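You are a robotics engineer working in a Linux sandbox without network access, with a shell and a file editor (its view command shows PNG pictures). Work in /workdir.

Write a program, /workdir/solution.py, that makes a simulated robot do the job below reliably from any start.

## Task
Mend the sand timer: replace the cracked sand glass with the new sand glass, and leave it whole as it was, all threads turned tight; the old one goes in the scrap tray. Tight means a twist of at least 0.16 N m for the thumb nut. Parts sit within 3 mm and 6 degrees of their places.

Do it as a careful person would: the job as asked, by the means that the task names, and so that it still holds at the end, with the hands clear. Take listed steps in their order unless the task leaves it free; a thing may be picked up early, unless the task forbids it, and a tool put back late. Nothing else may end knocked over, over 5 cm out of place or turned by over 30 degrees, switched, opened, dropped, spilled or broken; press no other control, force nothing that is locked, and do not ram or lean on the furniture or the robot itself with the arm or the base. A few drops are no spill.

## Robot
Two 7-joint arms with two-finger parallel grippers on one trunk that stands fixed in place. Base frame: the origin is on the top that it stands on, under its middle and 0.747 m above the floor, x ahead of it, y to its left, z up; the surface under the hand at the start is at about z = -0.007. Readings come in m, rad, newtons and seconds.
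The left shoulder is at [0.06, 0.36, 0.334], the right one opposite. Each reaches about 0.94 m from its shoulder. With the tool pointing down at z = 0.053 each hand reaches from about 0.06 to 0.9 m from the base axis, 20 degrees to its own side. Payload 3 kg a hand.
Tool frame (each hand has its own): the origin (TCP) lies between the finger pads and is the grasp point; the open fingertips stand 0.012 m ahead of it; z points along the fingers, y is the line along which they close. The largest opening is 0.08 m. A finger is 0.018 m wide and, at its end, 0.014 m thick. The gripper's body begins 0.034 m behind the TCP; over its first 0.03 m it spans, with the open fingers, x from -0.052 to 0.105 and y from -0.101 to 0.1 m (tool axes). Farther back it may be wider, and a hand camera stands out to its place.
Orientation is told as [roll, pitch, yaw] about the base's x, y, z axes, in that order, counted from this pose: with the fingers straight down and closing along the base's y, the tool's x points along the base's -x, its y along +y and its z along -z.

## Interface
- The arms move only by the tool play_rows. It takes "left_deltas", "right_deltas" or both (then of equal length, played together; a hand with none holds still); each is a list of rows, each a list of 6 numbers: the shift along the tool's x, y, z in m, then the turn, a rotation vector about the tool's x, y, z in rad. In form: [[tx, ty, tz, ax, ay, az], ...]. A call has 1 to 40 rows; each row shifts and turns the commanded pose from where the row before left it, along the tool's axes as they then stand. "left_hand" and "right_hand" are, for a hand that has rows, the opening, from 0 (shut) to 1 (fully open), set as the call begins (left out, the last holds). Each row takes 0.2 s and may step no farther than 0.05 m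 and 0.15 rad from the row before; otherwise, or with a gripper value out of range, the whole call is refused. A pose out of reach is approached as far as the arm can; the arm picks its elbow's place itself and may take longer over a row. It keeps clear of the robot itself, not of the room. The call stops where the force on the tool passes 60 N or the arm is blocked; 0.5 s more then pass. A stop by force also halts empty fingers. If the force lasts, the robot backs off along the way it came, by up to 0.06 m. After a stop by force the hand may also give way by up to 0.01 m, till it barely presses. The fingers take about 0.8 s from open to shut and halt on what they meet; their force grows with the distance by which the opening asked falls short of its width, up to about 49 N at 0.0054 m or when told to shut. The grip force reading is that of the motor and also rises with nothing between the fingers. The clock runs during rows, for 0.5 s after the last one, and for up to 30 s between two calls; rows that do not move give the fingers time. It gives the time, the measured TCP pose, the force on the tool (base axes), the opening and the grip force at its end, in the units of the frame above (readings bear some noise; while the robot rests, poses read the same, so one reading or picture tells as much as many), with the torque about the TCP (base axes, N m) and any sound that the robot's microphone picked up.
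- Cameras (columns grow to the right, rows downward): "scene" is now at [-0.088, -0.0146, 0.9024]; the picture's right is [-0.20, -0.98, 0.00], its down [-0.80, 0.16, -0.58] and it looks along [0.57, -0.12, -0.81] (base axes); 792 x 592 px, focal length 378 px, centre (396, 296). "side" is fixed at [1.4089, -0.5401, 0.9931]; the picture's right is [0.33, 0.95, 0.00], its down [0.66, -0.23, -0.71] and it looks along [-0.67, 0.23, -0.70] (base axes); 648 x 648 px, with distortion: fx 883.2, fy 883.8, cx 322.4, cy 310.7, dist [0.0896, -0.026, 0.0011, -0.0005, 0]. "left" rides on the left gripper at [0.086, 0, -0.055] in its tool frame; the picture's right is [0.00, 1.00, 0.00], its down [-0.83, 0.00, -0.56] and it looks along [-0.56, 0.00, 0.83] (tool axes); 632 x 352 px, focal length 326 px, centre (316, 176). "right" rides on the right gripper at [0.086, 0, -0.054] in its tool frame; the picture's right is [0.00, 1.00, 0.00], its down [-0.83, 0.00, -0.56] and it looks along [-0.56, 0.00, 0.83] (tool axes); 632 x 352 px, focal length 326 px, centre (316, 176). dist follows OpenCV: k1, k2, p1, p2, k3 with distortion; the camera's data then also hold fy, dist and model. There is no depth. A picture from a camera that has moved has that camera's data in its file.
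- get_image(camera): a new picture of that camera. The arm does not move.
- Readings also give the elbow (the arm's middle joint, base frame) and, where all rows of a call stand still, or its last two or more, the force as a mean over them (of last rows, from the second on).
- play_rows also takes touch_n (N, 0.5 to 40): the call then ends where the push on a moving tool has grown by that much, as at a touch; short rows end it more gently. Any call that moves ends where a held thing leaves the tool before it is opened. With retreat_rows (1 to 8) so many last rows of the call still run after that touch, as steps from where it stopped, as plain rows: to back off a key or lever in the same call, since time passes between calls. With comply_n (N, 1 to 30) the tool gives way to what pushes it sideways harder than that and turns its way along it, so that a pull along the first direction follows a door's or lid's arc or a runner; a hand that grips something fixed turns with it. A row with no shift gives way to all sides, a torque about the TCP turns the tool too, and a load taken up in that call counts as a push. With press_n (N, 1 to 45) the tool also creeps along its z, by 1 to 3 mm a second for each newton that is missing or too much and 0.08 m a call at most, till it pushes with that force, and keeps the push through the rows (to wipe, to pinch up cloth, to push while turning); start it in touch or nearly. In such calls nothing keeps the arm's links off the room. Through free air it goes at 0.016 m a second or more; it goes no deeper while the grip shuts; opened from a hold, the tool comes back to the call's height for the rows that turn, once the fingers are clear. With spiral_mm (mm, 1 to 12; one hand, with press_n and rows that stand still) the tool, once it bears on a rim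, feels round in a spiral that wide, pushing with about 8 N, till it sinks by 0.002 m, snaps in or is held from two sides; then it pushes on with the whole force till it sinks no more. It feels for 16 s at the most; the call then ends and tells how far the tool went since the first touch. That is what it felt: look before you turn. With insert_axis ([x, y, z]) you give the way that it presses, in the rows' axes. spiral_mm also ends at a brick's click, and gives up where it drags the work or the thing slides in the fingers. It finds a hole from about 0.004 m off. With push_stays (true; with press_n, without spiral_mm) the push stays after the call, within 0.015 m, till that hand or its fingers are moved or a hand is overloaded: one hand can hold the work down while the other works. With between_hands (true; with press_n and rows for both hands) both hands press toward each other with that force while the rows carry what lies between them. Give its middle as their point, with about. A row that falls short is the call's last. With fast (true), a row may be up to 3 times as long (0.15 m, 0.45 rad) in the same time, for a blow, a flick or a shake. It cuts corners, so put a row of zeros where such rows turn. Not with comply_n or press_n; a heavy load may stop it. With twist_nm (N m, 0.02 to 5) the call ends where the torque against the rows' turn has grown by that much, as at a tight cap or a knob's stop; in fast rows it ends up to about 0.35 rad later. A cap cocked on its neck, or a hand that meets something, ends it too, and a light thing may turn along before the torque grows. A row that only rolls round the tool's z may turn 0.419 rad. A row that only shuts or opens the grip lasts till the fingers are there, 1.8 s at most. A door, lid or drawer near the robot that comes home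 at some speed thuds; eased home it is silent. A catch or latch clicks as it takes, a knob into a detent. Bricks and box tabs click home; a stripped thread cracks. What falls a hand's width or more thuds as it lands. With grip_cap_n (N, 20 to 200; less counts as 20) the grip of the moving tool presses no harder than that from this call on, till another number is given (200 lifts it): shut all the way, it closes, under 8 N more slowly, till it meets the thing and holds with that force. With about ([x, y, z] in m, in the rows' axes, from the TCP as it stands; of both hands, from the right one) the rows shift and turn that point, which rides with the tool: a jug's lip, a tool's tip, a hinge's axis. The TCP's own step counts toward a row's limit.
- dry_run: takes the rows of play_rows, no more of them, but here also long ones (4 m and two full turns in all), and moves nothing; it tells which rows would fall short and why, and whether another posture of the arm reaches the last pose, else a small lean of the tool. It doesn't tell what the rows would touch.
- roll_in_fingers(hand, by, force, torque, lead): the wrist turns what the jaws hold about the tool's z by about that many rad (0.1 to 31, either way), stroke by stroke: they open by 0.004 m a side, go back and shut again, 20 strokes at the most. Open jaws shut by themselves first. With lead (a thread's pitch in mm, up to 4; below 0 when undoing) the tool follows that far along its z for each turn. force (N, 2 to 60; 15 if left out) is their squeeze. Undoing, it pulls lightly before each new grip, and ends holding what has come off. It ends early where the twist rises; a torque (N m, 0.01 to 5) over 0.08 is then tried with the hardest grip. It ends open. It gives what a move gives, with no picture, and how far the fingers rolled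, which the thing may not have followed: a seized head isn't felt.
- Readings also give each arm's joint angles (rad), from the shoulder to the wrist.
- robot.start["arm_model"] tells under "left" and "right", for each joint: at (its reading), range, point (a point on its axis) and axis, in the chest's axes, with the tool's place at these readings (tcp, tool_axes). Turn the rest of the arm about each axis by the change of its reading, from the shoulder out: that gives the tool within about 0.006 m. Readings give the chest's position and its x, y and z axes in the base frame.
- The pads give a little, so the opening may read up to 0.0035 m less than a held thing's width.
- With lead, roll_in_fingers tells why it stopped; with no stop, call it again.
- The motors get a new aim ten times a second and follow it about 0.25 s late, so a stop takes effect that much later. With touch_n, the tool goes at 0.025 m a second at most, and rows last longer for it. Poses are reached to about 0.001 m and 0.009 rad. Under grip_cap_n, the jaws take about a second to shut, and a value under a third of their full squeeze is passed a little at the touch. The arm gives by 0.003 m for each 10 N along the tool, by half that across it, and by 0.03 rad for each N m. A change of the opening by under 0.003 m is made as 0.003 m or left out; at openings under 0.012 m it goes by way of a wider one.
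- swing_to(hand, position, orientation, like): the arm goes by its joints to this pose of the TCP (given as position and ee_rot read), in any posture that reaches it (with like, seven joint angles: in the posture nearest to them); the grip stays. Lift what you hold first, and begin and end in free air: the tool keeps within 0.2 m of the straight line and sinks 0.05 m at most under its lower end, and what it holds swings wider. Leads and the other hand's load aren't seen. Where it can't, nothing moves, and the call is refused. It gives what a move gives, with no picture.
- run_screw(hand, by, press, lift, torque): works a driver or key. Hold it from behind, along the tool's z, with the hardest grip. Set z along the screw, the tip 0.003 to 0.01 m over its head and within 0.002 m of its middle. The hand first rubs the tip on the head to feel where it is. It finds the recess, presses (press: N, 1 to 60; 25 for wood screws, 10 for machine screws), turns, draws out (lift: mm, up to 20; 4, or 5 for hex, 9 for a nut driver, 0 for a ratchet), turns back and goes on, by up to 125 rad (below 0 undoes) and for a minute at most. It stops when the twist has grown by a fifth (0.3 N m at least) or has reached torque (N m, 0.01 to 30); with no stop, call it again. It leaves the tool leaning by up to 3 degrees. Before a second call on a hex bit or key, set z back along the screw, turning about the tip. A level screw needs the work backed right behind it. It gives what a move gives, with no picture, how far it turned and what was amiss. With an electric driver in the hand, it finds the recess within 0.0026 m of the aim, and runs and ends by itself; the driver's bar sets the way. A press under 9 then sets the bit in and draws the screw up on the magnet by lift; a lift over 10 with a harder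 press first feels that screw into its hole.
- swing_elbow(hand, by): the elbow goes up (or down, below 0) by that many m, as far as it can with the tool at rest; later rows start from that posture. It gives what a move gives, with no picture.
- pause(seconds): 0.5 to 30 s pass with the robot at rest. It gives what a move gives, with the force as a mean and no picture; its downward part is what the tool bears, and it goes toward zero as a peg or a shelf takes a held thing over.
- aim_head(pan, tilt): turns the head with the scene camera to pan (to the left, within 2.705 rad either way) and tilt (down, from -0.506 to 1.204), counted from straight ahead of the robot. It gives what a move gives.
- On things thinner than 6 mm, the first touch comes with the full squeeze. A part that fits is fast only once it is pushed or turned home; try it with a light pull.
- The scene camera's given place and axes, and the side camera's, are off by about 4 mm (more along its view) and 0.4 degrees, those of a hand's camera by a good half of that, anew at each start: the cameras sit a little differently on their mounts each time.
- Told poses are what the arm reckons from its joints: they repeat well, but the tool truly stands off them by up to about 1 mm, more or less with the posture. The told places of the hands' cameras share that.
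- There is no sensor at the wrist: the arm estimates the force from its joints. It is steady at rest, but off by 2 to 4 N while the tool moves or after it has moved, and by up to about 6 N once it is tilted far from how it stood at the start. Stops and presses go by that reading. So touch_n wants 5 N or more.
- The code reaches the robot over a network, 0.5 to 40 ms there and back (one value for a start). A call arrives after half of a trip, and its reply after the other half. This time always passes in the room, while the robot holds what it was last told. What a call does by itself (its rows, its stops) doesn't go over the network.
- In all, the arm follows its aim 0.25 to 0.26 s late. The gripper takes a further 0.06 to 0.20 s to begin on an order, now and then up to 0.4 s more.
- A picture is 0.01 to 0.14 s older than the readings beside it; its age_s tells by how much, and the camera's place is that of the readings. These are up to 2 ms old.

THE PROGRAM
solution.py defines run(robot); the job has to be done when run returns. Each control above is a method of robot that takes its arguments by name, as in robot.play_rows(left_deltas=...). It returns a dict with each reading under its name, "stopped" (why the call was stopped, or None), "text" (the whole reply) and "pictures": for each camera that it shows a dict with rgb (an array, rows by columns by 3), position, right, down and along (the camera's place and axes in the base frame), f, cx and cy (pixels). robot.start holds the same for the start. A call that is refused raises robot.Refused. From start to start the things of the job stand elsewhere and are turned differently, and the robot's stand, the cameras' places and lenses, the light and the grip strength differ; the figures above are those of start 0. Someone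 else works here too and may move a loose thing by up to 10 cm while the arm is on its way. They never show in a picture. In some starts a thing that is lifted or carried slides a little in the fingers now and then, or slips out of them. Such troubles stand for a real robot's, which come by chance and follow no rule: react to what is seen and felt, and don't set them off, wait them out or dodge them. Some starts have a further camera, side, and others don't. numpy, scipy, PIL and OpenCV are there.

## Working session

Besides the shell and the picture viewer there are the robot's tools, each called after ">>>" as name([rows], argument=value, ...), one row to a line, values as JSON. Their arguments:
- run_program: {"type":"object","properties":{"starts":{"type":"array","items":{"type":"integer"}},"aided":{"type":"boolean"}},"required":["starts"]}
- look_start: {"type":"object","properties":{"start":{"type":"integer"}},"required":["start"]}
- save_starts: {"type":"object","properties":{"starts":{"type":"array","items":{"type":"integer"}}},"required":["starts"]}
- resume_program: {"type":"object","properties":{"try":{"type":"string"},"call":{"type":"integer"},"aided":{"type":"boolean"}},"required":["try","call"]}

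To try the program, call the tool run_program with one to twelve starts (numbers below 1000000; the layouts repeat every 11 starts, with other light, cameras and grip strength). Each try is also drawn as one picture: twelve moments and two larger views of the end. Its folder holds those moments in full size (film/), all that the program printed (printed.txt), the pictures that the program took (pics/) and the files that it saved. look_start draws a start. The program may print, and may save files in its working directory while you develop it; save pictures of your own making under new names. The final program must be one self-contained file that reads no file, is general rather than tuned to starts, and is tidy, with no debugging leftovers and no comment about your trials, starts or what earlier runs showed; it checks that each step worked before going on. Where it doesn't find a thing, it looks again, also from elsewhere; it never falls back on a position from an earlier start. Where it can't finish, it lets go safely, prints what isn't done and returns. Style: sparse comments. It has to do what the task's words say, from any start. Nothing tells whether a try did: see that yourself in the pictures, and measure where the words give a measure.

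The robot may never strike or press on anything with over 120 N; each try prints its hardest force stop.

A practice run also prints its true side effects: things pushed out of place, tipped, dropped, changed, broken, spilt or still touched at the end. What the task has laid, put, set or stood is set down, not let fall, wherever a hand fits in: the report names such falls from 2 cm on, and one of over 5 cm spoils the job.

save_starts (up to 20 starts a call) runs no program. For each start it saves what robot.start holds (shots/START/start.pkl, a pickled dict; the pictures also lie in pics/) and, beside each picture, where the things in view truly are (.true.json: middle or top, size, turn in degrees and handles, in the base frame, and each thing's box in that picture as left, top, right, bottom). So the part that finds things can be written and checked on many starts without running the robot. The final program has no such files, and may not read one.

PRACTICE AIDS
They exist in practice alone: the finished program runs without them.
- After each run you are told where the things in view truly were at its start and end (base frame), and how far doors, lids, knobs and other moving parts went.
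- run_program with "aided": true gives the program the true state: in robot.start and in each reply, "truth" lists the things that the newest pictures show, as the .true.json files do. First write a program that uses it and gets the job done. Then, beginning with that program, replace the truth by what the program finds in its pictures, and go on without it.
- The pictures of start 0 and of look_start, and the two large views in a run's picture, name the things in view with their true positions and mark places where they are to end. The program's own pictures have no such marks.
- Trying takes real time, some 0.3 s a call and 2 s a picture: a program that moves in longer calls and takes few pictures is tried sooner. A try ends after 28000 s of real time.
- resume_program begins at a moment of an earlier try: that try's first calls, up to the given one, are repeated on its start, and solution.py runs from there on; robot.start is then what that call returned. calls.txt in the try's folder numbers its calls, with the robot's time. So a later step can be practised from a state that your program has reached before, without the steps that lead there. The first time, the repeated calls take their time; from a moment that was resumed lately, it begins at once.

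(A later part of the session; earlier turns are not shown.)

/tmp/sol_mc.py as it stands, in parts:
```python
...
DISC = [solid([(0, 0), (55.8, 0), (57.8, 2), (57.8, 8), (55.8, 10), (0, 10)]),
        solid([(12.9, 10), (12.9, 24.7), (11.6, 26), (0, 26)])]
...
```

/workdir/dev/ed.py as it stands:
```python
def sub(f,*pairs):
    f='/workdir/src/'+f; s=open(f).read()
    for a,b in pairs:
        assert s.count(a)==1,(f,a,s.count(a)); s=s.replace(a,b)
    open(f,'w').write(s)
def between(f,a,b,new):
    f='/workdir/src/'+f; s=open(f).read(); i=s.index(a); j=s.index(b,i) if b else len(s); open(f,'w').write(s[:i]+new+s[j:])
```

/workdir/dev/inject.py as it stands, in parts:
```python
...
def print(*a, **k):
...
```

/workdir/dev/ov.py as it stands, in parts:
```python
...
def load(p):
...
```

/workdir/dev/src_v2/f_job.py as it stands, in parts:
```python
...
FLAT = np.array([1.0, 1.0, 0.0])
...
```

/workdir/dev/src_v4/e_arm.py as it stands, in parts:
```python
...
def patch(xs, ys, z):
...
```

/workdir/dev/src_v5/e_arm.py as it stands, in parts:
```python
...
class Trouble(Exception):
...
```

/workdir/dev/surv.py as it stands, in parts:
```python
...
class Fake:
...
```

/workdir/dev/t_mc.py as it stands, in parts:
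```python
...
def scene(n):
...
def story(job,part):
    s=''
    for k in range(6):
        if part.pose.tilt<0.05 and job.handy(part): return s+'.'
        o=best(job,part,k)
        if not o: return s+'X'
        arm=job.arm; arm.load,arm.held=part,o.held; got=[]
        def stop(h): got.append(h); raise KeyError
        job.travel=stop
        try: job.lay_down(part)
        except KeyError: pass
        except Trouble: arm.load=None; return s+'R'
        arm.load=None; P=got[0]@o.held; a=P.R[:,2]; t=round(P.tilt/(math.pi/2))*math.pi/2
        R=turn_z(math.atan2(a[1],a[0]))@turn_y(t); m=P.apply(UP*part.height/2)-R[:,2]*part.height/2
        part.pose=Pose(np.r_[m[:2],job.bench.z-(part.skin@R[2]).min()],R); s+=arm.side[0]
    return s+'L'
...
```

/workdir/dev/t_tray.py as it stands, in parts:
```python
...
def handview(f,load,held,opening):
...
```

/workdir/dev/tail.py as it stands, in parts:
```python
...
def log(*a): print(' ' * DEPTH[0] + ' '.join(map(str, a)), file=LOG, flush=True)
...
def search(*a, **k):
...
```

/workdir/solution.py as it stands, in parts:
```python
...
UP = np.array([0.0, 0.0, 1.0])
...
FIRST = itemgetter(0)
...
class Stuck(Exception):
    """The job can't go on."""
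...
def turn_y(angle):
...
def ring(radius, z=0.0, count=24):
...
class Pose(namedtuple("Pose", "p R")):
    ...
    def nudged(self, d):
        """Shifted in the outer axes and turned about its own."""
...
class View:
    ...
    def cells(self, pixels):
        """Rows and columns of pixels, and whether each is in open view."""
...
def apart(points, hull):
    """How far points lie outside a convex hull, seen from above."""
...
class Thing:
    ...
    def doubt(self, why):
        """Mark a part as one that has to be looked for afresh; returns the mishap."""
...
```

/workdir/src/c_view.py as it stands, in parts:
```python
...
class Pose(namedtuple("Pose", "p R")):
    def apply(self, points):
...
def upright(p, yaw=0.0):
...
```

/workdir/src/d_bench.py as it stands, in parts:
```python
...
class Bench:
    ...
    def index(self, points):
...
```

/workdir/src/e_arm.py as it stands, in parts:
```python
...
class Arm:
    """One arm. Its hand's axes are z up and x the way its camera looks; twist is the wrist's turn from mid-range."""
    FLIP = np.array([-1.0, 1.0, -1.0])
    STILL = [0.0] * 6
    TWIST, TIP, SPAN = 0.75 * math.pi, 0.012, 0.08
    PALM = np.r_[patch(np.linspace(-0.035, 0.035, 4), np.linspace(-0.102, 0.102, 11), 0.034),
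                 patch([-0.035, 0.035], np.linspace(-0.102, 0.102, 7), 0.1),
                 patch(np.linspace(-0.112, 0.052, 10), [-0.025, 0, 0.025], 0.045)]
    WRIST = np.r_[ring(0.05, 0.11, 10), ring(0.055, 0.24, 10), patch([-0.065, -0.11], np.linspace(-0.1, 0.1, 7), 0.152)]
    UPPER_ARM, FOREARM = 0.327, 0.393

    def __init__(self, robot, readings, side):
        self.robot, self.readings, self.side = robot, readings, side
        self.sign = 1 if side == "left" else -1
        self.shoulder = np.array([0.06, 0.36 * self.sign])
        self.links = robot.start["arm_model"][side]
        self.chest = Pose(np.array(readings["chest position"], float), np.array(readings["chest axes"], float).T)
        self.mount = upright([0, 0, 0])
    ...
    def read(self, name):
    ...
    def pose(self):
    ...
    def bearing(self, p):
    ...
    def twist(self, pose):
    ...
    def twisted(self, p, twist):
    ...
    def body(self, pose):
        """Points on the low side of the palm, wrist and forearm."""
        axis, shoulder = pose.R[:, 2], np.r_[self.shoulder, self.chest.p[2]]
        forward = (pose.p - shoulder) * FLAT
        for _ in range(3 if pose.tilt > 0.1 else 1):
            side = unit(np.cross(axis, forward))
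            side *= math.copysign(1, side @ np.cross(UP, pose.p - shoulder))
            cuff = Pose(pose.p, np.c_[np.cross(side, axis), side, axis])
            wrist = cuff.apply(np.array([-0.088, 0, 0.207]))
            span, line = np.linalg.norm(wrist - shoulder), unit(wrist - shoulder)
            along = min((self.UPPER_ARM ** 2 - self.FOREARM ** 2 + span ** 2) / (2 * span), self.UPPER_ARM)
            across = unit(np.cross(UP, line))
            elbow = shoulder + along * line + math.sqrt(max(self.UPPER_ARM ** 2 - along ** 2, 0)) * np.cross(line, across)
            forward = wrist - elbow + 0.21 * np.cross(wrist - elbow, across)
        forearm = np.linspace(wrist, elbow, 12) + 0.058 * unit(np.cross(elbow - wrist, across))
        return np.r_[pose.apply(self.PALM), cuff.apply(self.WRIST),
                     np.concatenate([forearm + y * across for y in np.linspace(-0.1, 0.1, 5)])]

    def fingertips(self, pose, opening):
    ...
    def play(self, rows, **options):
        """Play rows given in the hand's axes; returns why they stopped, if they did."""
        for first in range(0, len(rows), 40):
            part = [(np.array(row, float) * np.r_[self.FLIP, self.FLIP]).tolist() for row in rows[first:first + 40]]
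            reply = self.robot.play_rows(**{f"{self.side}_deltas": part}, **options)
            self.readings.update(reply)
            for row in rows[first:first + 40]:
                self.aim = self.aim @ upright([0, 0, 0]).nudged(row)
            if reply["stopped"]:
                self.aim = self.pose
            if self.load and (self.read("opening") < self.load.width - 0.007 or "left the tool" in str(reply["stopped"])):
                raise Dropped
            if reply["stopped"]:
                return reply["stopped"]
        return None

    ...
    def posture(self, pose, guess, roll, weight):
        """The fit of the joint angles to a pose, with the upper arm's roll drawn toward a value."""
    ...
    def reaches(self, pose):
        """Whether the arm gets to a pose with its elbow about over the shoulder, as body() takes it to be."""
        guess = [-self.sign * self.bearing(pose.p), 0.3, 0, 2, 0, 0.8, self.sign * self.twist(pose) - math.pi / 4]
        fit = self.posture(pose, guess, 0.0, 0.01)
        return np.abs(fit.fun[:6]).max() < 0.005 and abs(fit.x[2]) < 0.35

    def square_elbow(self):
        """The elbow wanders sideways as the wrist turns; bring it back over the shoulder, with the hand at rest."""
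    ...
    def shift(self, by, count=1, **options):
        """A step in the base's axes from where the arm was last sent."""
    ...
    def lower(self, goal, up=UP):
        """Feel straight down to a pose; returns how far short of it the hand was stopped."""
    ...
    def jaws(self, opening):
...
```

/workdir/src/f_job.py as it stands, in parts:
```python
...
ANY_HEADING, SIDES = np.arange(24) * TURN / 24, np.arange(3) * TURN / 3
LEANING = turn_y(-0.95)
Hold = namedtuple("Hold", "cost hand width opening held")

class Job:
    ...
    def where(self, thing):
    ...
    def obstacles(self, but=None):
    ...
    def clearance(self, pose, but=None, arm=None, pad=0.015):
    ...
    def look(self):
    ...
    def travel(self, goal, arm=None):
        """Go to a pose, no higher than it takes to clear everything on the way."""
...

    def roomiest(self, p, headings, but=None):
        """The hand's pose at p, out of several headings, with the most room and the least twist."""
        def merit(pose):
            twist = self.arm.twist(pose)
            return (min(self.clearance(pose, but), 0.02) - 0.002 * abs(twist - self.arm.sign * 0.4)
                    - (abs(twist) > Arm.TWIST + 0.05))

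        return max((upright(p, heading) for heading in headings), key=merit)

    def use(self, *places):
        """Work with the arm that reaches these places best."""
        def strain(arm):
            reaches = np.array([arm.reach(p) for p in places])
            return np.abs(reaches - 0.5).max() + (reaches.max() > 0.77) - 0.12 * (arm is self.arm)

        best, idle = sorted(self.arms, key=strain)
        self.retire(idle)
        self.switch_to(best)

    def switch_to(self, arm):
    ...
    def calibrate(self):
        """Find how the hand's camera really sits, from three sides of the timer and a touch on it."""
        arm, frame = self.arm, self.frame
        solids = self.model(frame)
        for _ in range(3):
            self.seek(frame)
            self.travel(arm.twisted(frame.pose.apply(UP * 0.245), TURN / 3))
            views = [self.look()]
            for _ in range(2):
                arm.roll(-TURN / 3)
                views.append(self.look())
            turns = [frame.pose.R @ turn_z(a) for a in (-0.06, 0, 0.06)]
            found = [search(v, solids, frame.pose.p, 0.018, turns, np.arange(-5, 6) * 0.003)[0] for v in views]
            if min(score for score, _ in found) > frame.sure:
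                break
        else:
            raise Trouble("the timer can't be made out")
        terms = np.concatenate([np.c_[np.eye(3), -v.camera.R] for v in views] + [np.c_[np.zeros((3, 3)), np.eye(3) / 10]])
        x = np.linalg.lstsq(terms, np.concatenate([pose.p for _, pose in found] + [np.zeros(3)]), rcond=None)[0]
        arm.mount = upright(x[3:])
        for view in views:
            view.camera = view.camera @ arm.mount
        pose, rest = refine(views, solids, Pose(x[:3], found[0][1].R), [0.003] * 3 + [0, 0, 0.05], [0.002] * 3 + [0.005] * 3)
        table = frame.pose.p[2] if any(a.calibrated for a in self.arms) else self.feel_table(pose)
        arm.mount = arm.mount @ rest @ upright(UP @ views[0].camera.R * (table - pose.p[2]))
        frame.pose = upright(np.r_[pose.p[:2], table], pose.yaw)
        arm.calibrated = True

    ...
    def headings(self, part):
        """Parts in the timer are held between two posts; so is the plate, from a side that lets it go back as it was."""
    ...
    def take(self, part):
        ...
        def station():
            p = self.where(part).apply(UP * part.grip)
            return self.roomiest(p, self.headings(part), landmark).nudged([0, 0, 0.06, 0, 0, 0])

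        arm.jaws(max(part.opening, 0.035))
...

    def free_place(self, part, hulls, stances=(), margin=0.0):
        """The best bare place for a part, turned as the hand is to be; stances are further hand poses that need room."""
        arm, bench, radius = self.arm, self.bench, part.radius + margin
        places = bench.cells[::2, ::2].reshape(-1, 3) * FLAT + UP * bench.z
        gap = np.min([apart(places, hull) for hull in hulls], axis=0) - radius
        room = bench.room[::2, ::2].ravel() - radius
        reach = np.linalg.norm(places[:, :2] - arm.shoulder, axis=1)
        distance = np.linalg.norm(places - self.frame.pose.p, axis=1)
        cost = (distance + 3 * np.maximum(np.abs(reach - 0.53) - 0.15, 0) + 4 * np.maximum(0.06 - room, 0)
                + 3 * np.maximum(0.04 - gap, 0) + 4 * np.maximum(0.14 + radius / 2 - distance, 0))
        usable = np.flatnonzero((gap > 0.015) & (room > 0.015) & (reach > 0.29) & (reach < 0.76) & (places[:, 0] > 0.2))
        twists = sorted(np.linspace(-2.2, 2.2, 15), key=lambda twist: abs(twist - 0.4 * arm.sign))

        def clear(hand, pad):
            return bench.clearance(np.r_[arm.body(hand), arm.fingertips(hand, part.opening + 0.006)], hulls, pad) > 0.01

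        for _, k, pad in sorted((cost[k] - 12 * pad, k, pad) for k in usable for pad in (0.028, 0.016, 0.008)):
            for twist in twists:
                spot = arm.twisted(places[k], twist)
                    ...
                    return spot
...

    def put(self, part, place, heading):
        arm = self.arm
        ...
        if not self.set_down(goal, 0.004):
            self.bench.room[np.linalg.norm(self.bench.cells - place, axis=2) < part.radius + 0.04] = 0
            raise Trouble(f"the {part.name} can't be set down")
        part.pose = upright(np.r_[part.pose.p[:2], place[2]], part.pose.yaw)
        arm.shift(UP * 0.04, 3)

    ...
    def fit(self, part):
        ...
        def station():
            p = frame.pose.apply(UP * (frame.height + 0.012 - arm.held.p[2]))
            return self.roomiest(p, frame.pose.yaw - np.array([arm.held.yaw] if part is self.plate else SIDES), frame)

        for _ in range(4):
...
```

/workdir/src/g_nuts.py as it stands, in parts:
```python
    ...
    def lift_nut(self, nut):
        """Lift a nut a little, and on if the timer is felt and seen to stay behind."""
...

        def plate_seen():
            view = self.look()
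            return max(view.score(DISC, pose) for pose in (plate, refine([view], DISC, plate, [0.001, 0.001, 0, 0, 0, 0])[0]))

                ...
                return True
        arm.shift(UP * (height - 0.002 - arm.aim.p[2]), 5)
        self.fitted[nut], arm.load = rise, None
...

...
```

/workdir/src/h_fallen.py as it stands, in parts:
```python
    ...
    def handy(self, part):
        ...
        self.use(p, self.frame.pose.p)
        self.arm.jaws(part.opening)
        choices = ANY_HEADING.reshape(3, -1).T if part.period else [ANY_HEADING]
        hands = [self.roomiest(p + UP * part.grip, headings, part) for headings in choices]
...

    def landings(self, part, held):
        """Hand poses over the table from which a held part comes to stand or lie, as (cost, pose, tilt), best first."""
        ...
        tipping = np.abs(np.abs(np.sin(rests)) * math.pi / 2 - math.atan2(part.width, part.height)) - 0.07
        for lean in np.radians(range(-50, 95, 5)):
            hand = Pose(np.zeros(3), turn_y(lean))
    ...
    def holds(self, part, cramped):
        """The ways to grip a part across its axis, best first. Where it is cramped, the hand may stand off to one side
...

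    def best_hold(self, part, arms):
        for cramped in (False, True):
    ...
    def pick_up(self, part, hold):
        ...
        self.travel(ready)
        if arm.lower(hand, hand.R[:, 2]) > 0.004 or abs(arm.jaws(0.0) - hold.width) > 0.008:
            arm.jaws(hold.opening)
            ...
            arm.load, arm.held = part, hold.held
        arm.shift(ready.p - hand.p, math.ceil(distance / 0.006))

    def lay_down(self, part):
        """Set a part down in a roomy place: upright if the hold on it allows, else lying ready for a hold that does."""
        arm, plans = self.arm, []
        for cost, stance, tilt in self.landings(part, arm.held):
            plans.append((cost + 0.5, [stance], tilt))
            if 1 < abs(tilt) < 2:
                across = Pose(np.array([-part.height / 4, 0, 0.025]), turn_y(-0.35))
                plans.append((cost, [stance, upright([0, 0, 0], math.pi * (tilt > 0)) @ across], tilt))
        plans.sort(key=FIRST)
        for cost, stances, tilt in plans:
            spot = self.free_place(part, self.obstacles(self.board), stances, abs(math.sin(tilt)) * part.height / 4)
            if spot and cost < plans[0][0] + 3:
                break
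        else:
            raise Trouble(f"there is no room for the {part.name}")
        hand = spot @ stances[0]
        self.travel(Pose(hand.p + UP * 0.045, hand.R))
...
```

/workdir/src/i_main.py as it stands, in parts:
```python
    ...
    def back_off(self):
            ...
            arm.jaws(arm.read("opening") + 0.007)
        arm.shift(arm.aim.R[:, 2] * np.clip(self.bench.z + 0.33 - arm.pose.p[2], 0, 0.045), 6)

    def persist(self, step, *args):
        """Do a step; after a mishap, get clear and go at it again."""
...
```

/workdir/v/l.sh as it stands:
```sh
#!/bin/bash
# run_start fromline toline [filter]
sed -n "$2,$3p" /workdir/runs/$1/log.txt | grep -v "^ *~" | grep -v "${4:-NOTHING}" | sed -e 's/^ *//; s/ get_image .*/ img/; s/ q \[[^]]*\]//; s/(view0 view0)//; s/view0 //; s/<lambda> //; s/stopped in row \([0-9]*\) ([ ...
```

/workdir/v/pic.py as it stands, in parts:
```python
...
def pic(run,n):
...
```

```bash
cd /workdir; W=130 v/l.sh 046_start54 1364 1405 "offset\|img" | sed 's/ H \[[^]]*\]//'; f=runs/046_start54/log.txt;  sed -n "1429,1600p" $f | grep "= seated\|nut_rise\|follow\|lift_nut\|Mishap" | sed -e 's/^ *//; s/[a-z]* thumb nut//; s/(view[0-9]* view[0-9]*)//; s/ nut \[[^]]*\]/ /' | cut -c1-50 | head -8; grep -h "get_image" <(sed -n "1344,1429p" $f) | grep -o "thumb\[[0-9,-]*,1[67][0-9]\][^ ]*" | uniq | tr '\n' ' '
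```

```text
= lower [502.7,24.5,177.3]y-49.0 -> -0.0003925 
634 [502.6,25.0,177.1] [0.1,0.0,-49.0] F [0.3,2.0,-2.7] Tz-0.15 o29.4 g0
635 _hand=0 [502.8,25.0,177.0] [0.1,0.0,-49.0] F [1.1,2.3,-2.6] Tz-0.19 o22.7 g41
= grasp third n-> True 
. 636 img
637 [503.1,24.4,183.4] [0.1,0.0,-49.0] F [0.8,2.5,-3.3] Tz-0.31 o22.7 g41
638 [503.1,24.6,189.2] [0.1,0.0,-49.0] F [-0.1,1.2,-1.9] Tz-0.20 o22.7 g41
. 639 img
640 [503.2,24.6,177.0] [0.1,0.0,-48.9] F [0.5,0.2,0.5] Tz-0.27 o22.7 g41
641 [503.2,24.6,177.0] [0.1,0.0,-48.9] F [0.7,0.4,0.8] Tz-0.26 o22.7 g41
642 _hand=0.3625 [503.1,24.2,175.7] [0.1,0.0,-48.9] F [-0.2,1.1,-1.4] Tz-0.26 o28.5 g0
. 643 img
644 [503.1,24.5,176.6] [0.1,0.0,-48.9] F [-0.3,0.8,-1.9] Tz-0.30 o28.5 g0
. 645 img
= follow third n(view643 view645) -> 0.02 s0.58 rise 5.99 nut [503.5,24.6,160.8]y18.9 ERR[1.1,-0.2,0.1]y-0.1 t0
= nut_rise third n(view643 view645) -> 0.006265 
= lift_nut third n-> False 
646 [503.2,24.5,177.6] [0.1,0.0,-48.9] F [-0.4,1.4,-2.2] Tz-0.34 o28.5 g0
647 _hand=0 [503.2,24.5,177.5] [0.1,0.0,-48.9] F [-0.3,1.5,-2.0] Tz-0.33 o22.7 g41
648 [503.9,25.5,177.3] [0.1,0.0,-48.9] F [-1.0,0.1,0.4] Tz-0.39 o22.7 g41
649 [504.0,26.2,177.4] [0.2,0.0,-19.1] F [0.6,-0.3,2.7] Tz-0.21 o22.7 g41
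650 [504.2,26.2,177.4] [0.3,-0.1,-19.0] F [-0.6,-1.2,3.1] Tz-0.18 o22.7 g41
651 _hand=0.3625 [504.2,26.2,177.4] [0.3,-0.1,-19.0] F [0.5,-0.4,-1.6] Tz-0.19 o28.5 g0
. 652 img
653 [503.6,26.2,175.9] [-0.1,0.2,-48.9] F [-0.5,1.5,-2.7] Tz-0.13 o28.5 g0
Mishap: the  doesn't come off
= nut_rise   -> 0.006065 
= lift_nut  -> True 
Mishap: the top plate slipped out of the fingers
thumb[502,25,170]y101 thumb[502,26,170]y101 thumb[503,25,170]y101 thumb[504,27,170]y131 thumb[504,28,170]y160 
```

```bash
cd /workdir; python - <<'EOF'
s=open('/workdir/dev/t_tray.py').read(); open('/workdir/dev/hv.py','w').write(s[:s.index('rng=')])
EOF
cat > /tmp/t.py <<'EOF'
exec(open('/workdir/dev/hv.py').read())
job=Job(Fake(0)); nut=job.nuts[0]; out=[]
for run in sorted(glob.glob('/workdir/runs/04[46]_*')):
    L=open(run+'/log.txt').read(); r=run.split('/')[-1]
    for m in re.finditer(r'= grasp \w+ thumb nut -> True \n *\. (\d+) get_image.*\n(?:.*\n){4} *\. (\d+) get_image',L):
        a,b=map(int,m.groups()); fa,pa=pic(r,a); fb,pb=pic(r,b)
        try: t=T(pa,'top plate'); u=T(pb,'top plate')
        except IndexError: continue
        P=upright(np.array(t['centre'])-[0,0,.013]); vs=[handview(f,nut,upright([0,0,-.0165]),.023) for f in (fa,fb)]
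        res=re.search(r'= lift_nut.*-> (\w+)',L[m.end():]).group(1)
        Ps=[search(v,DISC,P.p,0.004,rises=np.arange(-6,16)*0.001)[0] for v in vs]
        out.append((res,r,a,b,Ps[0][0],Ps[1][0],1000*np.linalg.norm(Ps[1][1].p-Ps[0][1].p),1000*(Ps[1][1].p-Ps[0][1].p)[2],u['centre'][2]-t['centre'][2]))
print(len(out),np.percentile([o[4:8] for o in out],[0,5,50,95,100],axis=0).round(2))
for o in out:
    if o[0]=='False': print(o[:4],np.round(o[4:],3))
EOF
export OMP_NUM_THREADS=1 OPENBLAS_NUM_THREADS=1; python /tmp/t.py; cd v; python pic.py 046_start54 2 636 639
```

```text
Traceback (most recent call last):
  File "/tmp/t.py", line 10, in <module>
    res=re.search(r'= lift_nut.*-> (\w+)',L[m.end():]).group(1)
        ^^^^^^^^^^^^^^^^^^^^^^^^^^^^^^^^^^^^^^^^^^^^^^^^^^^^
AttributeError: 'NoneType' object has no attribute 'group'
```

View /tmp/m.png

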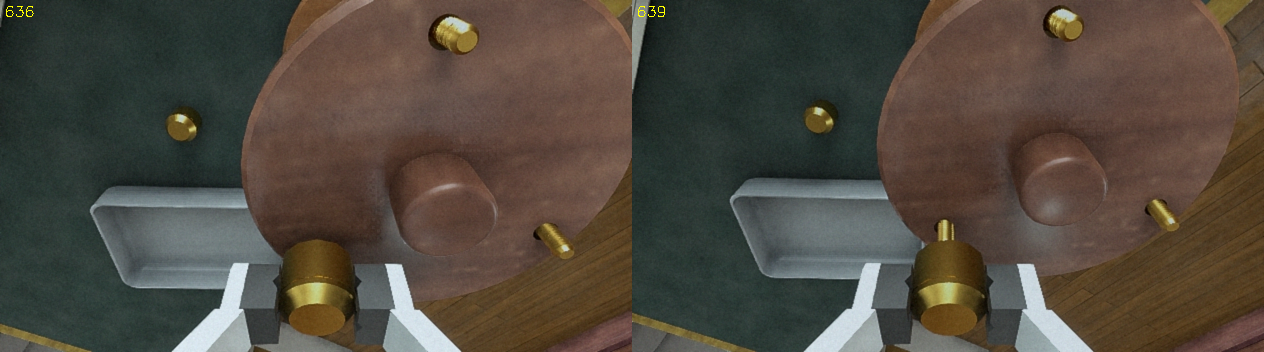

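```bash
cd /workdir; cat > /tmp/t.py <<'EOF'
exec(open('/workdir/dev/hv.py').read())
job=Job(Fake(0)); nut=job.nuts[0]; out=[]
for run in sorted(glob.glob('/workdir/runs/04[46]_*')):
    L=open(run+'/log.txt').read(); r=run.split('/')[-1]
    for m in re.finditer(r'= grasp \w+ thumb nut -> True \n *\. (\d+) get_image.*\n(?:.*\n){4} *\. (\d+) get_image',L):
        a,b=map(int,m.groups()); fa,pa=pic(r,a); fb,pb=pic(r,b)
        try: t=T(pa,'top plate'); u=T(pb,'top plate'); res=re.search(r'= lift_nut.*-> (\w+)',L[m.end():m.end()+5000]).group(1)
        except Exception: continue
        P=upright(np.array(t['centre'])-[0,0,.013]); vs=[handview(f,nut,upright([0,0,-.0165]),.023) for f in (fa,fb)]
        M=json.load(open(run+'/mounts.json'))['left' if 'left' in fa else 'right']
        for v in vs: v.camera=v.camera@Pose(np.array(M[0]),np.array(M[1]))
        Ps=[search(v,DISC,P.p,0.003,rises=np.arange(-2,14)*0.001)[0] for v in vs]
        out.append((res,r,a,b,Ps[0][0],Ps[1][0],1000*(Ps[0][1].p-P.p)[2],1000*(Ps[1][1].p-P.p)[2],u['centre'][2]-t['centre'][2]))
print(len(out)); print(np.percentile([o[4:8] for o in out],[0,5,50,95,100],axis=0).round(2))
for o in out:
    if o[0]=='False': print(o[:4],np.round(o[4:],3))
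EOF
export OMP_NUM_THREADS=1 OPENBLAS_NUM_THREADS=1; python /tmp/t.py; f=runs/046_start50/log.txt; m=$(grep -n "Mishap: the .* clings" $f | head -1 | cut -d: -f1); W=120 v/l.sh 046_start50 $((m-42)) $((m-14)) "img" | sed 's/ H \[[^]]*\]//'
```

```text
79
[[ 0.56  0.63 -0.26 -0.17]
 [ 0.62  0.65 -0.09 -0.02]
 [ 0.77  0.76  0.59  0.67]
 [ 0.85  0.85  1.3   1.32]
 [ 0.89  0.87  1.57  1.68]]
('False', '046_start49', 309, 312) [0.779 0.752 0.081 0.096 0.   ]
('False', '046_start49', 349, 352) [ 0.721  0.717 -0.089 -0.027  0.   ]
('False', '046_start54', 636, 639) [0.68  0.638 0.965 0.779 0.   ]
= lower [409.3,-23.4,175.7]y-46.1 -> 0.00027 
468 [409.2,-23.4,174.8] [0.0,-0.2,-46.1] F [-0.6,0.4,1.6] Tz-0.09 o29.2 g0
469 [409.3,-23.4,175.8] [0.0,-0.2,-46.1] F [-0.2,0.5,0.9] Tz-0.02 o29.2 g0
470 _hand=0 [409.2,-23.5,175.8] [0.0,-0.2,-46.1] F [-0.4,0.3,0.9] Tz-0.01 o23.2 g39
= grasp second n-> True 
. 471 img
472 [409.2,-23.3,181.8] [0.0,-0.2,-46.1] F [0.0,0.4,-1.5] Tz-0.31 o23.2 g39
473 [409.2,-23.4,188.0] [0.0,-0.2,-46.1] F [-0.1,0.4,-1.3] Tz-0.11 o23.2 g39
. 474 img
475 [410.0,-22.4,180.0] [0.2,-0.1,-46.1] F [-0.9,-0.2,12.2] Tz-0.11 o23.2 g39
476 [410.9,-21.1,180.1] [0.2,-0.1,-46.1] F [-1.3,-0.6,14.4] Tz-0.27 o23.2 g39
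477 _hand=0.3625 [410.9,-21.2,179.9] [0.2,-0.1,-46.1] F [0.7,0.9,1.3] Tz-0.05 o29.4 g0
. 478 img
= offset view478 second n[410.9,-21.2,159.2]y0.0 -> [-2.5,4.0,0.0] 
479 _hand=0.275 [410.9,-21.2,179.9] [0.2,-0.1,-46.1] F [0.8,0.8,1.3] Tz-0.05 o22.4 g0
480 _hand=0.3625 [410.9,-21.2,179.8] [0.2,-0.1,-46.1] F [0.8,0.8,1.3] Tz-0.05 o29.4 g0
. 481 img
= offset view481 second n[410.9,-21.2,159.2]y0.0 -> [-2.5,2.5,0.0] 
482 _hand=0.275 [410.9,-21.2,179.8] [0.2,-0.1,-46.1] F [0.8,0.9,1.2] Tz-0.05 o22.4 g0
```

```bash
cd /workdir; f=runs/046_start49/log.txt; m=$(grep -n "Mishap: the right arm doesn" $f | head -1 | cut -d: -f1); n=$(head -$m $f | grep -n "> pick_up" | tail -1 | cut -d: -f1); sed -n "$n,$((m+12))p" $f | grep -v "^ *~" | sed -e 's/^ *//; s/ F \[.*\] q/ q/' | cut -c1-230; grep "HUNT" $f | tail -1;  sed -n "1,${n}p" $f | grep " l [0-9]* \[" | tail -1 | cut -c1-120
```

```text
> pick_up new glass (0.8818 [309.8,65.3,32.0]y130.8t49.4 0.046 0.06 [-55.9,0.0,-72.6]y0.0t40.0)
. 1355 t2209 r 1 [0.0,0.0,0.0] 0.00 _hand=0.75 > p [293.2,57.8,161.8] [0.4,20.3,-20.3] q [1.20,0.13,-0.22] o59.6 g0 hardest press of base, trunk or arm so far: 69 N
. 1356 t2210 r 3 [11.9,0.0,-32.7] 0.00 > p [293.4,57.3,197.0] [0.4,20.3,-20.3] q [1.19,0.05,-0.23] o59.6 g0 hardest press of base, trunk or arm so far: 69 N
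. 1357 t2213 r 20 [15.6,161.9,-127.7] -2.14 > p [231.0,161.2,283.8] [0.2,37.2,70.0] q [1.31,0.48,-0.08] o59.6 g0 hardest press of base, trunk or arm so far: 69 N
. 1358 t2217 r 5 [-110.3,3.0,-21.0] -0.00 > p [263.1,256.1,232.8] [0.3,37.3,70.0] q [0.86,1.39,1.54] o59.6 g0 hardest press of base, trunk or arm so far: 69 N
Mishap: the right arm doesn't reach [0.17 0.23 0.21]
. 1359 t2218 r 1 [0.0,0.0,0.0] 0.00 > p [263.4,256.3,233.1] [0.2,37.2,69.9] q [0.86,1.39,1.53] o59.6 g0 hardest press of base, trunk or arm so far: 69 N
. 1360 t2219 r 7 [0.0,0.0,-45.0] 0.00 > p [264.0,258.0,239.6] [0.5,37.5,70.0] q [0.96,1.29,1.17] o59.6 g0 hardest press of base, trunk or arm so far: 69 N
> recover new glass
> locate new glass 0.2
> look_round [369.7,-3.9,-5.1] 0.26
. 1361 t2220 r 1 [0.0,0.0,0.0] 0.00 _hand=1 > p [264.0,257.9,239.6] [0.4,37.5,70.0] q [0.96,1.29,1.17] o79.7 g0 hardest press of base, trunk or arm so far: 69 N
. 1362 t2221 r 3 [-2.3,0.5,-37.6] 0.00 > p [264.2,258.8,239.3] [0.5,37.4,70.0] q [1.00,1.30,1.15] o79.7 g0 hardest press of base, trunk or arm so far: 69 N
Mishap: the right arm doesn't reach [0.27 0.28 0.27]
  HUNT 1 new g s0.55 e0.8 t89/90 r337 z32 7s
 . 1162 t1854 l 31 [547.3,-171.1,-156.5] -4.14 > p [516.4,609.6,420.4] [-0.1,-0.1,28.7] F [-1.1,-1.9,0.1] Tz0.03 H [-1.7
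```

```bash
cd /workdir; for f in runs/04[46]_*/log.txt; do awk -v f=${f:5:11} '/^ *> /{ctx=$2" "$3" "$4} /leant|leans|struck|pressed on/{match($0,/> p \[[^]]*\] \[[^]]*\]/); p=substr($0,RSTART+4,RLENGTH-4); match($0,/q \[[^]]*\]/); q=substr($0,RSTART,RLENGTH); match($0,/the [a-z ]* leant[^N]*N/); print f, $2, ctx, p, q, substr($0,RSTART,RLENGTH)}' $f; done | head -20; grep -h "> pick_up" runs/046_start49/log.txt | cut -c1-110; grep -h "free_place" runs/046_start49/log.txt | cut -c1-130
```

```text
046_start49 1035 lay_down cup  [558.5,-12.8,53.7] [-3.3,70.4,148.0] q [0.99,0.76,-0.14] the right forearm leant on something, up to 69 N
046_start49 1036 lay_down cup  [564.3,-8.9,55.9] [-7.0,70.5,144.3] q [0.99,0.76,-0.14] the right forearm leant on something, up to 66 N
046_start49 1037 lay_down cup  [563.5,-9.7,55.8] [-7.3,70.6,144.0] q [0.99,0.76,-0.14] the right forearm leant on something, up to 10 N
046_start49 1038 lay_down cup  [563.0,-9.2,114.1] [-7.0,70.5,144.3] q [0.99,0.62,-0.14] the right forearm leant on something, up to 5 N
 > pick_up first thumb nut (1.824 [510.8,-221.9,173.5]y143.8t5.3 0.023 0.037 [5.0,0.0,-6.4]y0.0t85.0)
 > pick_up third thumb nut (0.7822 [608.8,-213.4,12.6]y-173.6t19.5 0.023 0.037 [14.1,0.0,-11.1]y0.0t70.0)
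 > pick_up cup (6.603 [578.0,-289.3,22.0]y153.4t19.3 0.0484 0.0624 [-0.0,0.0,-3.0]y180.0t180.0)
 > pick_up cup (3.567 [741.1,-220.1,9.7]y84.8t15.0 0.0484 0.0624 [0.8,0.0,-3.1]y180.0t165.0)
 > pick_up cup (0.6408 [579.0,-7.7,24.5]y159.8t33.5 0.0484 0.0624 [6.9,0.0,-10.0]y0.0t60.0)
 > pick_up cup (0.004443 [560.7,-58.8,8.9]y-90.0 0.0484 0.0624 [0.0,0.0,-14.0]y0.0)
 > pick_up cup (0.07232 [560.3,-99.0,8.7]y75.0t15.0 0.0484 0.0624 [2.1,0.0,-13.7]y0.0t15.0)
 > pick_up new glass (0.8818 [309.8,65.3,32.0]y130.8t49.4 0.046 0.06 [-55.9,0.0,-72.6]y0.0t40.0)
 = free_place top plate () [680.0,-180.0,-5.1]y43.2
 = free_place cup () [620.0,-440.0,-5.1]y54.9
 = free_place first thumb nut () [640.0,-80.0,-5.1]y88.8
  = free_place first thumb nut ([7.4,-0.0,19.8]y0.0t55.0) [640.0,-480.0,-5.1]y-56.7
 = free_place top plate () [680.0,-520.0,-5.1]y12.5
 = free_place cup () [740.0,-220.0,-5.1]y-51.4
 = free_place first thumb nut () [440.0,-80.0,-5.1]y153.4
 = free_place top plate () [680.0,-520.0,-5.1]y12.5
 = free_place cup () [740.0,-220.0,-5.1]y-51.4
 = free_place second thumb nut () [620.0,-440.0,-5.1]y-53.2
 = free_place top plate () [680.0,-520.0,-5.1]y12.5
 = free_place cup () [740.0,-220.0,-5.1]y-51.4
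 = free_place second thumb nut () [620.0,-440.0,-5.1]y-53.2
 = free_place top plate () [700.0,-520.0,-5.1]y13.0
 = free_place cup () [740.0,-220.0,-5.1]y-51.4
 = free_place third thumb nut () [700.0,-120.0,-5.1]y47.5
  = free_place third thumb nut ([3.6,-0.0,20.9]y0.0t55.0) [680.0,-480.0,-5.1]y-74.0
 = free_place top plate () [700.0,-520.0,-5.1]y13.0
 = free_place cup () [740.0,-220.0,-5.1]y-51.4
 = free_place third thumb nut () [700.0,-120.0,-5.1]y47.5
 = free_place top plate () [700.0,-520.0,-5.1]y13.0
 = free_place top plate () [700.0,-520.0,-5.1]y13.0
 = free_place cup () [740.0,-220.0,-5.1]y-51.4
  = free_place cup ([-0.0,-0.0,14.0]y0.0) [740.0,-220.0,-5.1]y74.6
  = free_place cup ([8.1,-0.0,36.5]y0.0t70.0 [-2.8,0.0,25.0]y0.0t20.1) [560.0,-20.0,-5.1]y151.2
  = free_place cup ([4.2,-0.0,15.9]y0.0t50.0) [560.0,-60.0,-5.1]y23.0
  = free_place cup ([-0.0,-0.0,14.0]y0.0) [560.0,-100.0,-5.1]y-87.6
  = free_place cup ([1.6,-0.0,14.2]y0.0t15.0) [740.0,-220.0,-5.1]y74.6
 = free_place cup () [740.0,-220.0,-5.1]y-51.4
```

```bash
cd /workdir; f=runs/046_start46/log.txt; grep -n "HUNT.*cup\|> pick_up cup\|= handy cup\|> lay_down cup\|> locate cup" $f | sed 's/  */ /g' | cut -c1-95 | head -42 | awk 'NR<9 || NR>21'; n=$(grep -n "> pick_up cup" $f | head -1 | cut -d: -f1); W=120 v/l.sh 046_start46 $((n+9)) $((n+22)) | sed 's/ H \[[^]]*\]//'
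```

```text
1655: > locate cup 0.2
1676: HUNT 3 cup s1.13 e462.3 t179/-1 r376 z4 52s
1704: HUNT 1 cup s1.05 e462.3 t179/-1 r376 z4 5s
1707: = handy cup -> False 
1708: > pick_up cup (3.445 [458.0,74.3,9.7]y160.8t19.3 0.0484 0.0624 [1.0,0.0,-3.2]y180.0t160.0
1727: > lay_down cup
1746: > locate cup 0.06
1770: HUNT 1 cup s1.01 e0.7 t99/80 r496 z23 6s
2661: > lay_down cup
2679: > locate cup 0.06
2703: HUNT 1 cup s1.00 e1.9 t1/0 r279 z13 2s
2723: HUNT 1 cup s1.08 e1.3 t0/0 r279 z13 1s
2728: = handy cup -> False 
2729: > pick_up cup (0.004709 [501.0,318.3,18.6]y-45.0 0.0484 0.0624 [0.0,0.0,-14.0]y0.0)
2743: > lay_down cup
2760: > locate cup 0.06
2783: HUNT 1 cup s1.01 e1.9 t0/0 r279 z13 2s
2807: HUNT 1 cup s1.09 e1.4 t0/0 r279 z13 1s
2812: = handy cup -> False 
2818: > pick_up cup (2.548 [500.0,318.4,18.6]y105.0t10.0 0.0484 0.0624 [-1.4,0.0,-13.9]y0.0t10.
2833: > lay_down cup
2850: > locate cup 0.06
2871: HUNT 1 cup s1.01 e0.4 t0/0 r204 z5 2s
2892: HUNT 1 cup s1.11 e0.7 t0/0 r204 z5 2s
2897: = handy cup -> True 
802 [458.5,74.5,10.6] [0.6,-19.3,160.7] F [3.3,-0.7,1.2] Tz0.21 o62.7 g0 TOUCH40
803 [458.5,74.5,10.5] [0.5,-19.3,160.9] F [2.3,-1.5,3.6] Tz0.24 o62.5 g0
= lower [458.0,74.3,9.7]y160.8t19.3 [314.4,-101.6,943.8] -> 0.0008848 
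804 _hand=0 [458.2,74.2,10.2] [0.2,-19.2,161.0] F [3.9,-0.8,0.7] Tz0.19 o46.2 g42
805 [482.8,66.1,85.1] [0.2,-19.2,160.9] F [1.8,-2.0,-1.1] Tz0.08 o46.2 g42
> lay_down cup
= free_place cup ([8.1,-0.0,36.5]y0.0t70.0 [-2.8,0.0,25.0]y0.0t20.1) [460.0,-420.0,-4.7]y-17.6
806 [466.6,-423.5,75.6] [1.4,69.9,-16.3] F [5.6,1.0,3.8] Tz0.36 o46.2 g42
```

```bash
cd /workdir; cat > /tmp/t.py <<'EOF'
exec(open('/workdir/dev/hv.py').read())
job=scene(5); arm=job.arms[1]; job.frame.pose=upright([.516,-.243,job.frame.pose.p[2]])
P=Pose(np.array([.56,-.013,.056]),Rotation.from_euler('xyz',[0,70,151],degrees=True).as_matrix()); b=arm.body(P)
print(job.bench.clearance(b,[],0), [(t.name,round(job.bench.clearance(b,[t.pose.apply(t.hull)],0.01),3)) for t in (job.new,job.frame,job.board)], b[:,2].min(), b[len(Arm.PALM):,2].min())
guess = [-arm.sign * arm.bearing(P.p), 0.3, 0, 2, 0, 0.8, arm.sign * arm.twist(P) - math.pi / 4]; print(arm.posture(P,guess,-0.14,1).x.round(2))
EOF
export OMP_NUM_THREADS=1 OPENBLAS_NUM_THREADS=1; python /tmp/t.py
cat > /tmp/e1.py <<'EOF'
exec(open('/workdir/dev/ed.py').read())
sub('e_arm.py',("[forearm + y * across for y in np.linspace(-0.1, 0.1, 5)]","[forearm + y * side for y in np.linspace(-0.1, 0.1, 5)]"))
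EOF
python /tmp/e1.py; python /tmp/t.py
```

```text
0.13436480361503583 [('new glass', 0.134), ('timer', 0.134), ('spares board', 0.0)] 0.022526890168787866 0.04775894831224189
[ 0.99  0.75 -0.14  1.95 -1.53  1.1  -0.48]
-0.03797568692891268 [('new glass', -0.038), ('timer', -0.038), ('spares board', -0.038)] 0.022526890168787866 0.04775894831224189
[ 0.99  0.75 -0.14  1.95 -1.53  1.1  -0.48]
```

```bash
cd /workdir; cat > /tmp/e1.py <<'EOF'
exec(open('/workdir/dev/ed.py').read())
sub('e_arm.py',
("""    WRIST = np.r_[ring(0.05, 0.11, 10), ring(0.055, 0.24, 10), patch([-0.065, -0.11], np.linspace(-0.1, 0.1, 7), 0.152)]
""","""    WRIST = np.r_[ring(0.05, 0.11, 10), ring(0.055, 0.24, 10), patch([-0.065, -0.11], np.linspace(-0.1, 0.1, 7), 0.152),
                  patch([-0.14], np.linspace(-0.1, 0.1, 5), 0.207)]
"""),
('''        fit = self.posture(pose, guess, 0.0, 0.01)
        return np.abs''','''        if np.linalg.norm(pose.apply(UP * 0.25)[:2] - self.shoulder * [1, -1]) < 0.33:
            return False
        fit = self.posture(pose, guess, 0.0, 0.01)
        return np.abs'''),
('''            if reply["stopped"]:
                return reply["stopped"]
''','''            if "leant on" in reply["text"] and options.get("touch_n"):
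                raise Trouble(f"the {self.side} arm met something")
            if reply["stopped"]:
                return reply["stopped"]
'''))
s=open('/workdir/src/e_arm.py').read()
g='''        guess = [-self.sign * self.bearing(pose.p), 0.3, 0, 2, 0, 0.8, self.sign * self.twist(pose) - math.pi / 4]
'''
s=s.replace(g,'').replace("        fit = self.posture(pose, guess, 0.0",g+"        fit = self.posture(pose, guess, 0.0").replace('"""Whether the arm gets to a pose with its elbow about over the shoulder, as body() takes it to be."""','"""Whether the arm gets to a pose clear of the other shoulder and with its elbow up, as body() takes it to be."""')
open('/workdir/src/e_arm.py','w').write(s)

between('f_job.py','    def roomiest(self','    def use(self','''    def margin(self, pose, but):
        """How much room the hand has all round at a pose; below zero, how deep it would go into something."""
        for pad in MARGINS + (0.003,):
            clearance = self.clearance(pose, but, pad=pad)
            if clearance > 0.004:
                return pad
        return 0.1 * clearance - 0.02

    def roomiest(self, p, headings, but, others=()):
        """The hand's pose at p with the most room and the least twist; the other headings serve if none has room."""
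        def merit(heading):
            twist = self.arm.twist(upright(p, heading))
            return (self.margin(upright(p, heading), but) - 0.002 * abs(twist - self.arm.sign * 0.4)
                    + 0.02 * (heading in headings) - (abs(twist) > Arm.TWIST + 0.05))

        return upright(p, max([*headings, *others], key=merit))

''')
sub('f_job.py',
('''LEANING = turn_y(-0.95)
''','''LEANING, MARGINS = turn_y(-0.95), (0.028, 0.018, 0.01)
'''),
('''            p = self.where(part).apply(UP * part.grip)
            return self.roomiest(p, self.headings(part), landmark).nudged([0, 0, 0.06, 0, 0, 0])
''','''            hand = self.roomiest(self.where(part).apply(UP * part.grip), self.headings(part), landmark,
                                 ANY_HEADING if part is self.plate else ())
            if landmark is part and self.margin(hand, part) < 0:
                raise part.doubt("stands too close to something")
            return hand.nudged([0, 0, 0.06, 0, 0, 0])
'''),
('''            return self.roomiest(p, frame.pose.yaw - np.array([arm.held.yaw] if part is self.plate else SIDES), frame)
''','''            sides = frame.pose.yaw + SIDES - arm.held.yaw * (part is self.plate)
            return self.roomiest(p, sides[:1] if part is self.plate else sides, frame, sides)
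'''),
('''            self.bench.room[np.linalg.norm(self.bench.cells - place, axis=2) < part.radius + 0.04] = 0
            raise Trouble(f"the {part.name} can't be set down")
''','''            self.bench.room[np.linalg.norm(self.bench.cells - place, axis=2) < 0.03] = 0
            raise part.doubt("doesn't come down flat")
'''))
between('f_job.py','    def free_place(self','    def put(self','''    def free_place(self, part, hulls, stances=(), lying=False):
        """The best bare place for a part, turned as the hand is to be; stances are further hand poses that need room."""
        arm, bench, radius, timer = self.arm, self.bench, part.radius, self.frame
        hulls = hulls + [timer.pose.p + ring(timer.radius + 0.015, timer.height)]
        places = bench.cells[::2, ::2].reshape(-1, 3) * FLAT + UP * bench.z
        gap = np.min([apart(places, hull) for hull in hulls], axis=0) - radius
        room = bench.room[::2, ::2].ravel() - radius
        reach = np.linalg.norm(places[:, :2] - arm.shoulder, axis=1)
        distance = np.linalg.norm(places - timer.pose.p, axis=1)
        cost = (distance + 3 * np.maximum(np.abs(reach - 0.53) - 0.15, 0) + 4 * np.maximum(0.06 + 0.04 * lying - room, 0)
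                + 3 * np.maximum(0.04 + 0.02 * lying - gap, 0) + 6 * np.maximum(0.15 + radius / 2 - distance, 0))
        usable = np.flatnonzero((gap > 0.015) & (room > 0.015) & (reach > 0.29) & (reach < 0.76) & (places[:, 0] > 0.2))
        twists = sorted(np.linspace(-2.2, 2.2, 15), key=lambda twist: abs(twist - 0.4 * arm.sign))
        ends = patch([-part.height / 2, part.height / 2], [0], 0) * lying

        def fits(points):
            return min(bench.room[bench.index(points)].min(), *(apart(points, hull).min() for hull in hulls)) > 0.02

        def clear(hand, pad):
            return bench.clearance(np.r_[arm.body(hand), arm.fingertips(hand, part.opening + 0.006)], hulls, pad) > 0.01

        for _, k, pad in sorted((cost[k] - 12 * pad, k, pad) for k in usable for pad in MARGINS):
            for twist in twists:
                spot = arm.twisted(places[k], twist)
                hands = [spot @ stance for stance in stances]
                if (all(map(arm.at_ease, hands)) and fits(spot.apply(ends)) and all(clear(hand, pad) for hand in hands)
                        and (lying or clear(spot @ upright(UP * part.grip), pad)) and all(map(arm.reaches, hands))):
                    return spot
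        return None

''')
between('g_nuts.py','''
        def plate_seen():''','''        arm.shift(UP * (height - 0.002''','''        for _ in range(2):
            arm.shift(UP * 0.006, 3)
            if idle - arm.read("ft_force")[2] > 6:
                break
        else:
            score, seen = search(self.look(), DISC, plate.p, 0.004, rises=np.arange(-2, 14) * 0.001)[0]
            if score > 0.8 * self.plate.sure and seen.p[2] < plate.p[2] + 0.004:
                arm.shift(UP * 0.022, 4)
                return True
''')
between('h_fallen.py','        choices = ANY_HEADING','    def landings','''        return 0.28 < self.arm.reach(p) < 0.77 and self.margin(self.roomiest(p + UP * part.grip, ANY_HEADING, part), part) > 0

''')
sub('h_fallen.py',("range(-50, 95, 5)","range(-50, 75, 5)"),
("self.arm.jaws(part.opening)\n","self.arm.jaws(max(part.opening, 0.035) + 0.003)\n"))
between('h_fallen.py','    def best_hold(self','        if arm.lower(hand, hand.R','''    def approach(self, hand):
        """The nearest pose back along the hand's axis at which the arm is clear of everything."""
        for distance in np.arange(0.04, 0.3, 0.02):
            ready = hand @ upright(UP * distance)
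            if self.clearance(ready) > 0.01:
                break
        return ready

    def best_hold(self, part, arms):
        for cramped in (False, True):
            for arm in arms:
                self.switch_to(arm)
                for hold in self.holds(part, cramped)[:200]:
                    if arm.reaches(hold.hand) and arm.reaches(self.approach(hold.hand)):
                        return hold
        raise Stuck(f"the {part.name} can't be gripped as it lies")

    def pick_up(self, part, hold):
        """Take a part however it lies, coming along the hand's axis."""
        arm, hand = self.arm, hold.hand
        arm.jaws(hold.opening)
        ready = self.approach(hand)
        self.travel(ready)
''')
sub('h_fallen.py',("math.ceil(distance / 0.006))","math.ceil(np.linalg.norm(ready.p - hand.p) / 0.006))"))
between('h_fallen.py','        arm, plans = self.arm, []','        hand = spot @ stances[0]','''        arm, plans = self.arm, []
        for cost, stance, tilt in self.landings(part, arm.held):
            lying = 1 < abs(tilt) < 2
            plans.append((cost + 0.5, [stance], lying))
            if lying:
                across = Pose(np.array([-part.height / 4, 0, 0.025]), turn_y(-0.35))
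                plans.append((cost, [stance, upright([0, 0, 0], math.pi * (tilt > 0)) @ across], lying))
        for cost, stances, lying in sorted(plans, key=FIRST):
            spot = cost < 8 and self.free_place(part, self.obstacles(self.board if lying else None), stances, lying)
            if spot:
                break
        else:
            raise Stuck(f"there is no room for the {part.name}")
''')
sub('i_main.py',('''0, 0.045), 6)
''','''0, 0.045), 6)
        arm.square_elbow()
'''))
EOF
python /tmp/e1.py; ./mk.sh; grep -n "def lift_nut" -A22 solution.py; sed -i 's/except Trouble: arm.load=None/except Stuck: arm.load=None/' dev/t_mc.py; export OMP_NUM_THREADS=1 OPENBLAS_NUM_THREADS=1; timeout 570 python dev/t_mc.py
```

```text
1745 solution.py
1287:    def lift_nut(self, nut):
1288-        """Lift a nut a little, and on if the timer is felt and seen to stay behind."""
1289-        arm, plate = self.arm, self.where(self.plate)
1290-        arm.move(upright(self.at_nut(nut, 0).p, arm.aim.yaw), 0.005, 0.0007)
1291-        if not self.grasp(nut):
1292-            return False
1293-        rise, idle, height = self.fitted.pop(nut), arm.read("ft_force")[2], arm.aim.p[2]
1294-        for _ in range(2):
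1295-            arm.shift(UP * 0.006, 3)
1296-            if idle - arm.read("ft_force")[2] > 6:
1297-                break
1298-        else:
1299-            score, seen = search(self.look(), DISC, plate.p, 0.004, rises=np.arange(-2, 14) * 0.001)[0]
1300-            if score > 0.8 * self.plate.sure and seen.p[2] < plate.p[2] + 0.004:
1301-                arm.shift(UP * 0.022, 4)
1302-                return True
1303-        arm.shift(UP * (height - 0.002 - arm.aim.p[2]), 5)
1304-        self.fitted[nut], arm.load = rise, None
1305-        self.regrip(nut, -Arm.TWIST)
1306-        return False
1307-
1308-    def start_nut(self, nut):
1309-        """Set the held nut on its stud and give it its first turn."""
0: 0/5r. 0/18r. 90/19r. 90/14rr. 180/17rr. | 0/9r. 0/21r. 180/15rr. | 90/24rr. 90/23rr. 90/22rr. 68/18r. | 90/5rr. 90/8r. 90/14r. 68/10r. (58s)
1: 0/21r. 0/6r. 90/11X 90/16X 180/9rr. | 0/10r. 0/0r. 180/1rr. | 90/7rr. 90/22r. 90/12rr. 68/9r. | 90/8X 90/3rr. 90/6ll. 68/14rr. (80s)
2: 0/9r. 0/18l. 90/17r. 90/9r. 180/1rr. | 0/16X 0/15r. 180/10rr. | 90/3X 90/9rr. 90/7r. 68/7r. | 90/5ll. 90/3r. 90/9rr. 68/2ll. (49s)
3: 0/15r. 0/18r. 90/15r. 90/23rr. 180/20rr. | 0/20r. 0/20r. 180/18rr. | 90/12r. 90/12r. 90/8r. 68/14r. | 90/10ll. 90/11rr. 90/17ll. 68/17l. (31s)
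4: 0/11r. 0/8r. 90/1r. 90/11r. 180/16rr. | 0/12r. 0/16r. 180/3X | 90/24rr. 90/10rr. 90/16rr. 68/19r. | 90/11r. 90/17ll. 90/3rr. 68/2l. (35s)
5: 0/1r. 0/6r. 90/12rr. 90/13rr. 180/23rr. | 0/7r. 0/22X 180/9rr. | 90/21rr. 90/14r. 90/7rr. 68/19r. | 90/11rr. 90/24rr. 90/21r. 68/6r. (67s)
6: 0/18r. 0/11r. 90/22r. 90/16rr. 180/9rr. | 0/10r. 0/9X 180/7rr. | 90/11r. 90/1r. 90/9r. 68/19r. | 90/19rrrr. 90/2rrrr. 90/23rrrr. 68/21rr. (80s)
7: 0/14l. 0/4r. 90/9rr. 90/24r. 180/17rr. | 0/22r. 0/2r. 180/2rr. | 90/23rr. 90/9rr. 90/7r. 68/5r. | 90/0ll. 90/0X 90/13l. 68/2l. (25s)
8: 0/9lr. 0/5lr. 90/16lr. 90/3lr. 180/13lr. | 0/18r. 0/19r. 180/9rrrrrrL | 90/19rr. 90/4r. 90/9rr. 68/24r. | 90/14rr. 90/17r. 90/14X 68/6r. (159s)
9: 0/16r. 0/21r. 90/14r. 90/9r. 180/3ll. | 0/7r. 0/1X 180/16rr. | 90/13rrlrr. 90/15r. 90/10rl. 68/14r. | 90/22rr. 90/16r. 90/8rr. 68/22l. (71s)
10: 0/24r. 0/21r. 90/10r. 90/9r. 180/16rr. | 0/22r. 0/6r. 180/19rr. | 90/16r. 90/7r. 90/12r. 68/7rr. | 90/1rr. 90/21l. 90/1rr. 68/19rr. (68s)
```

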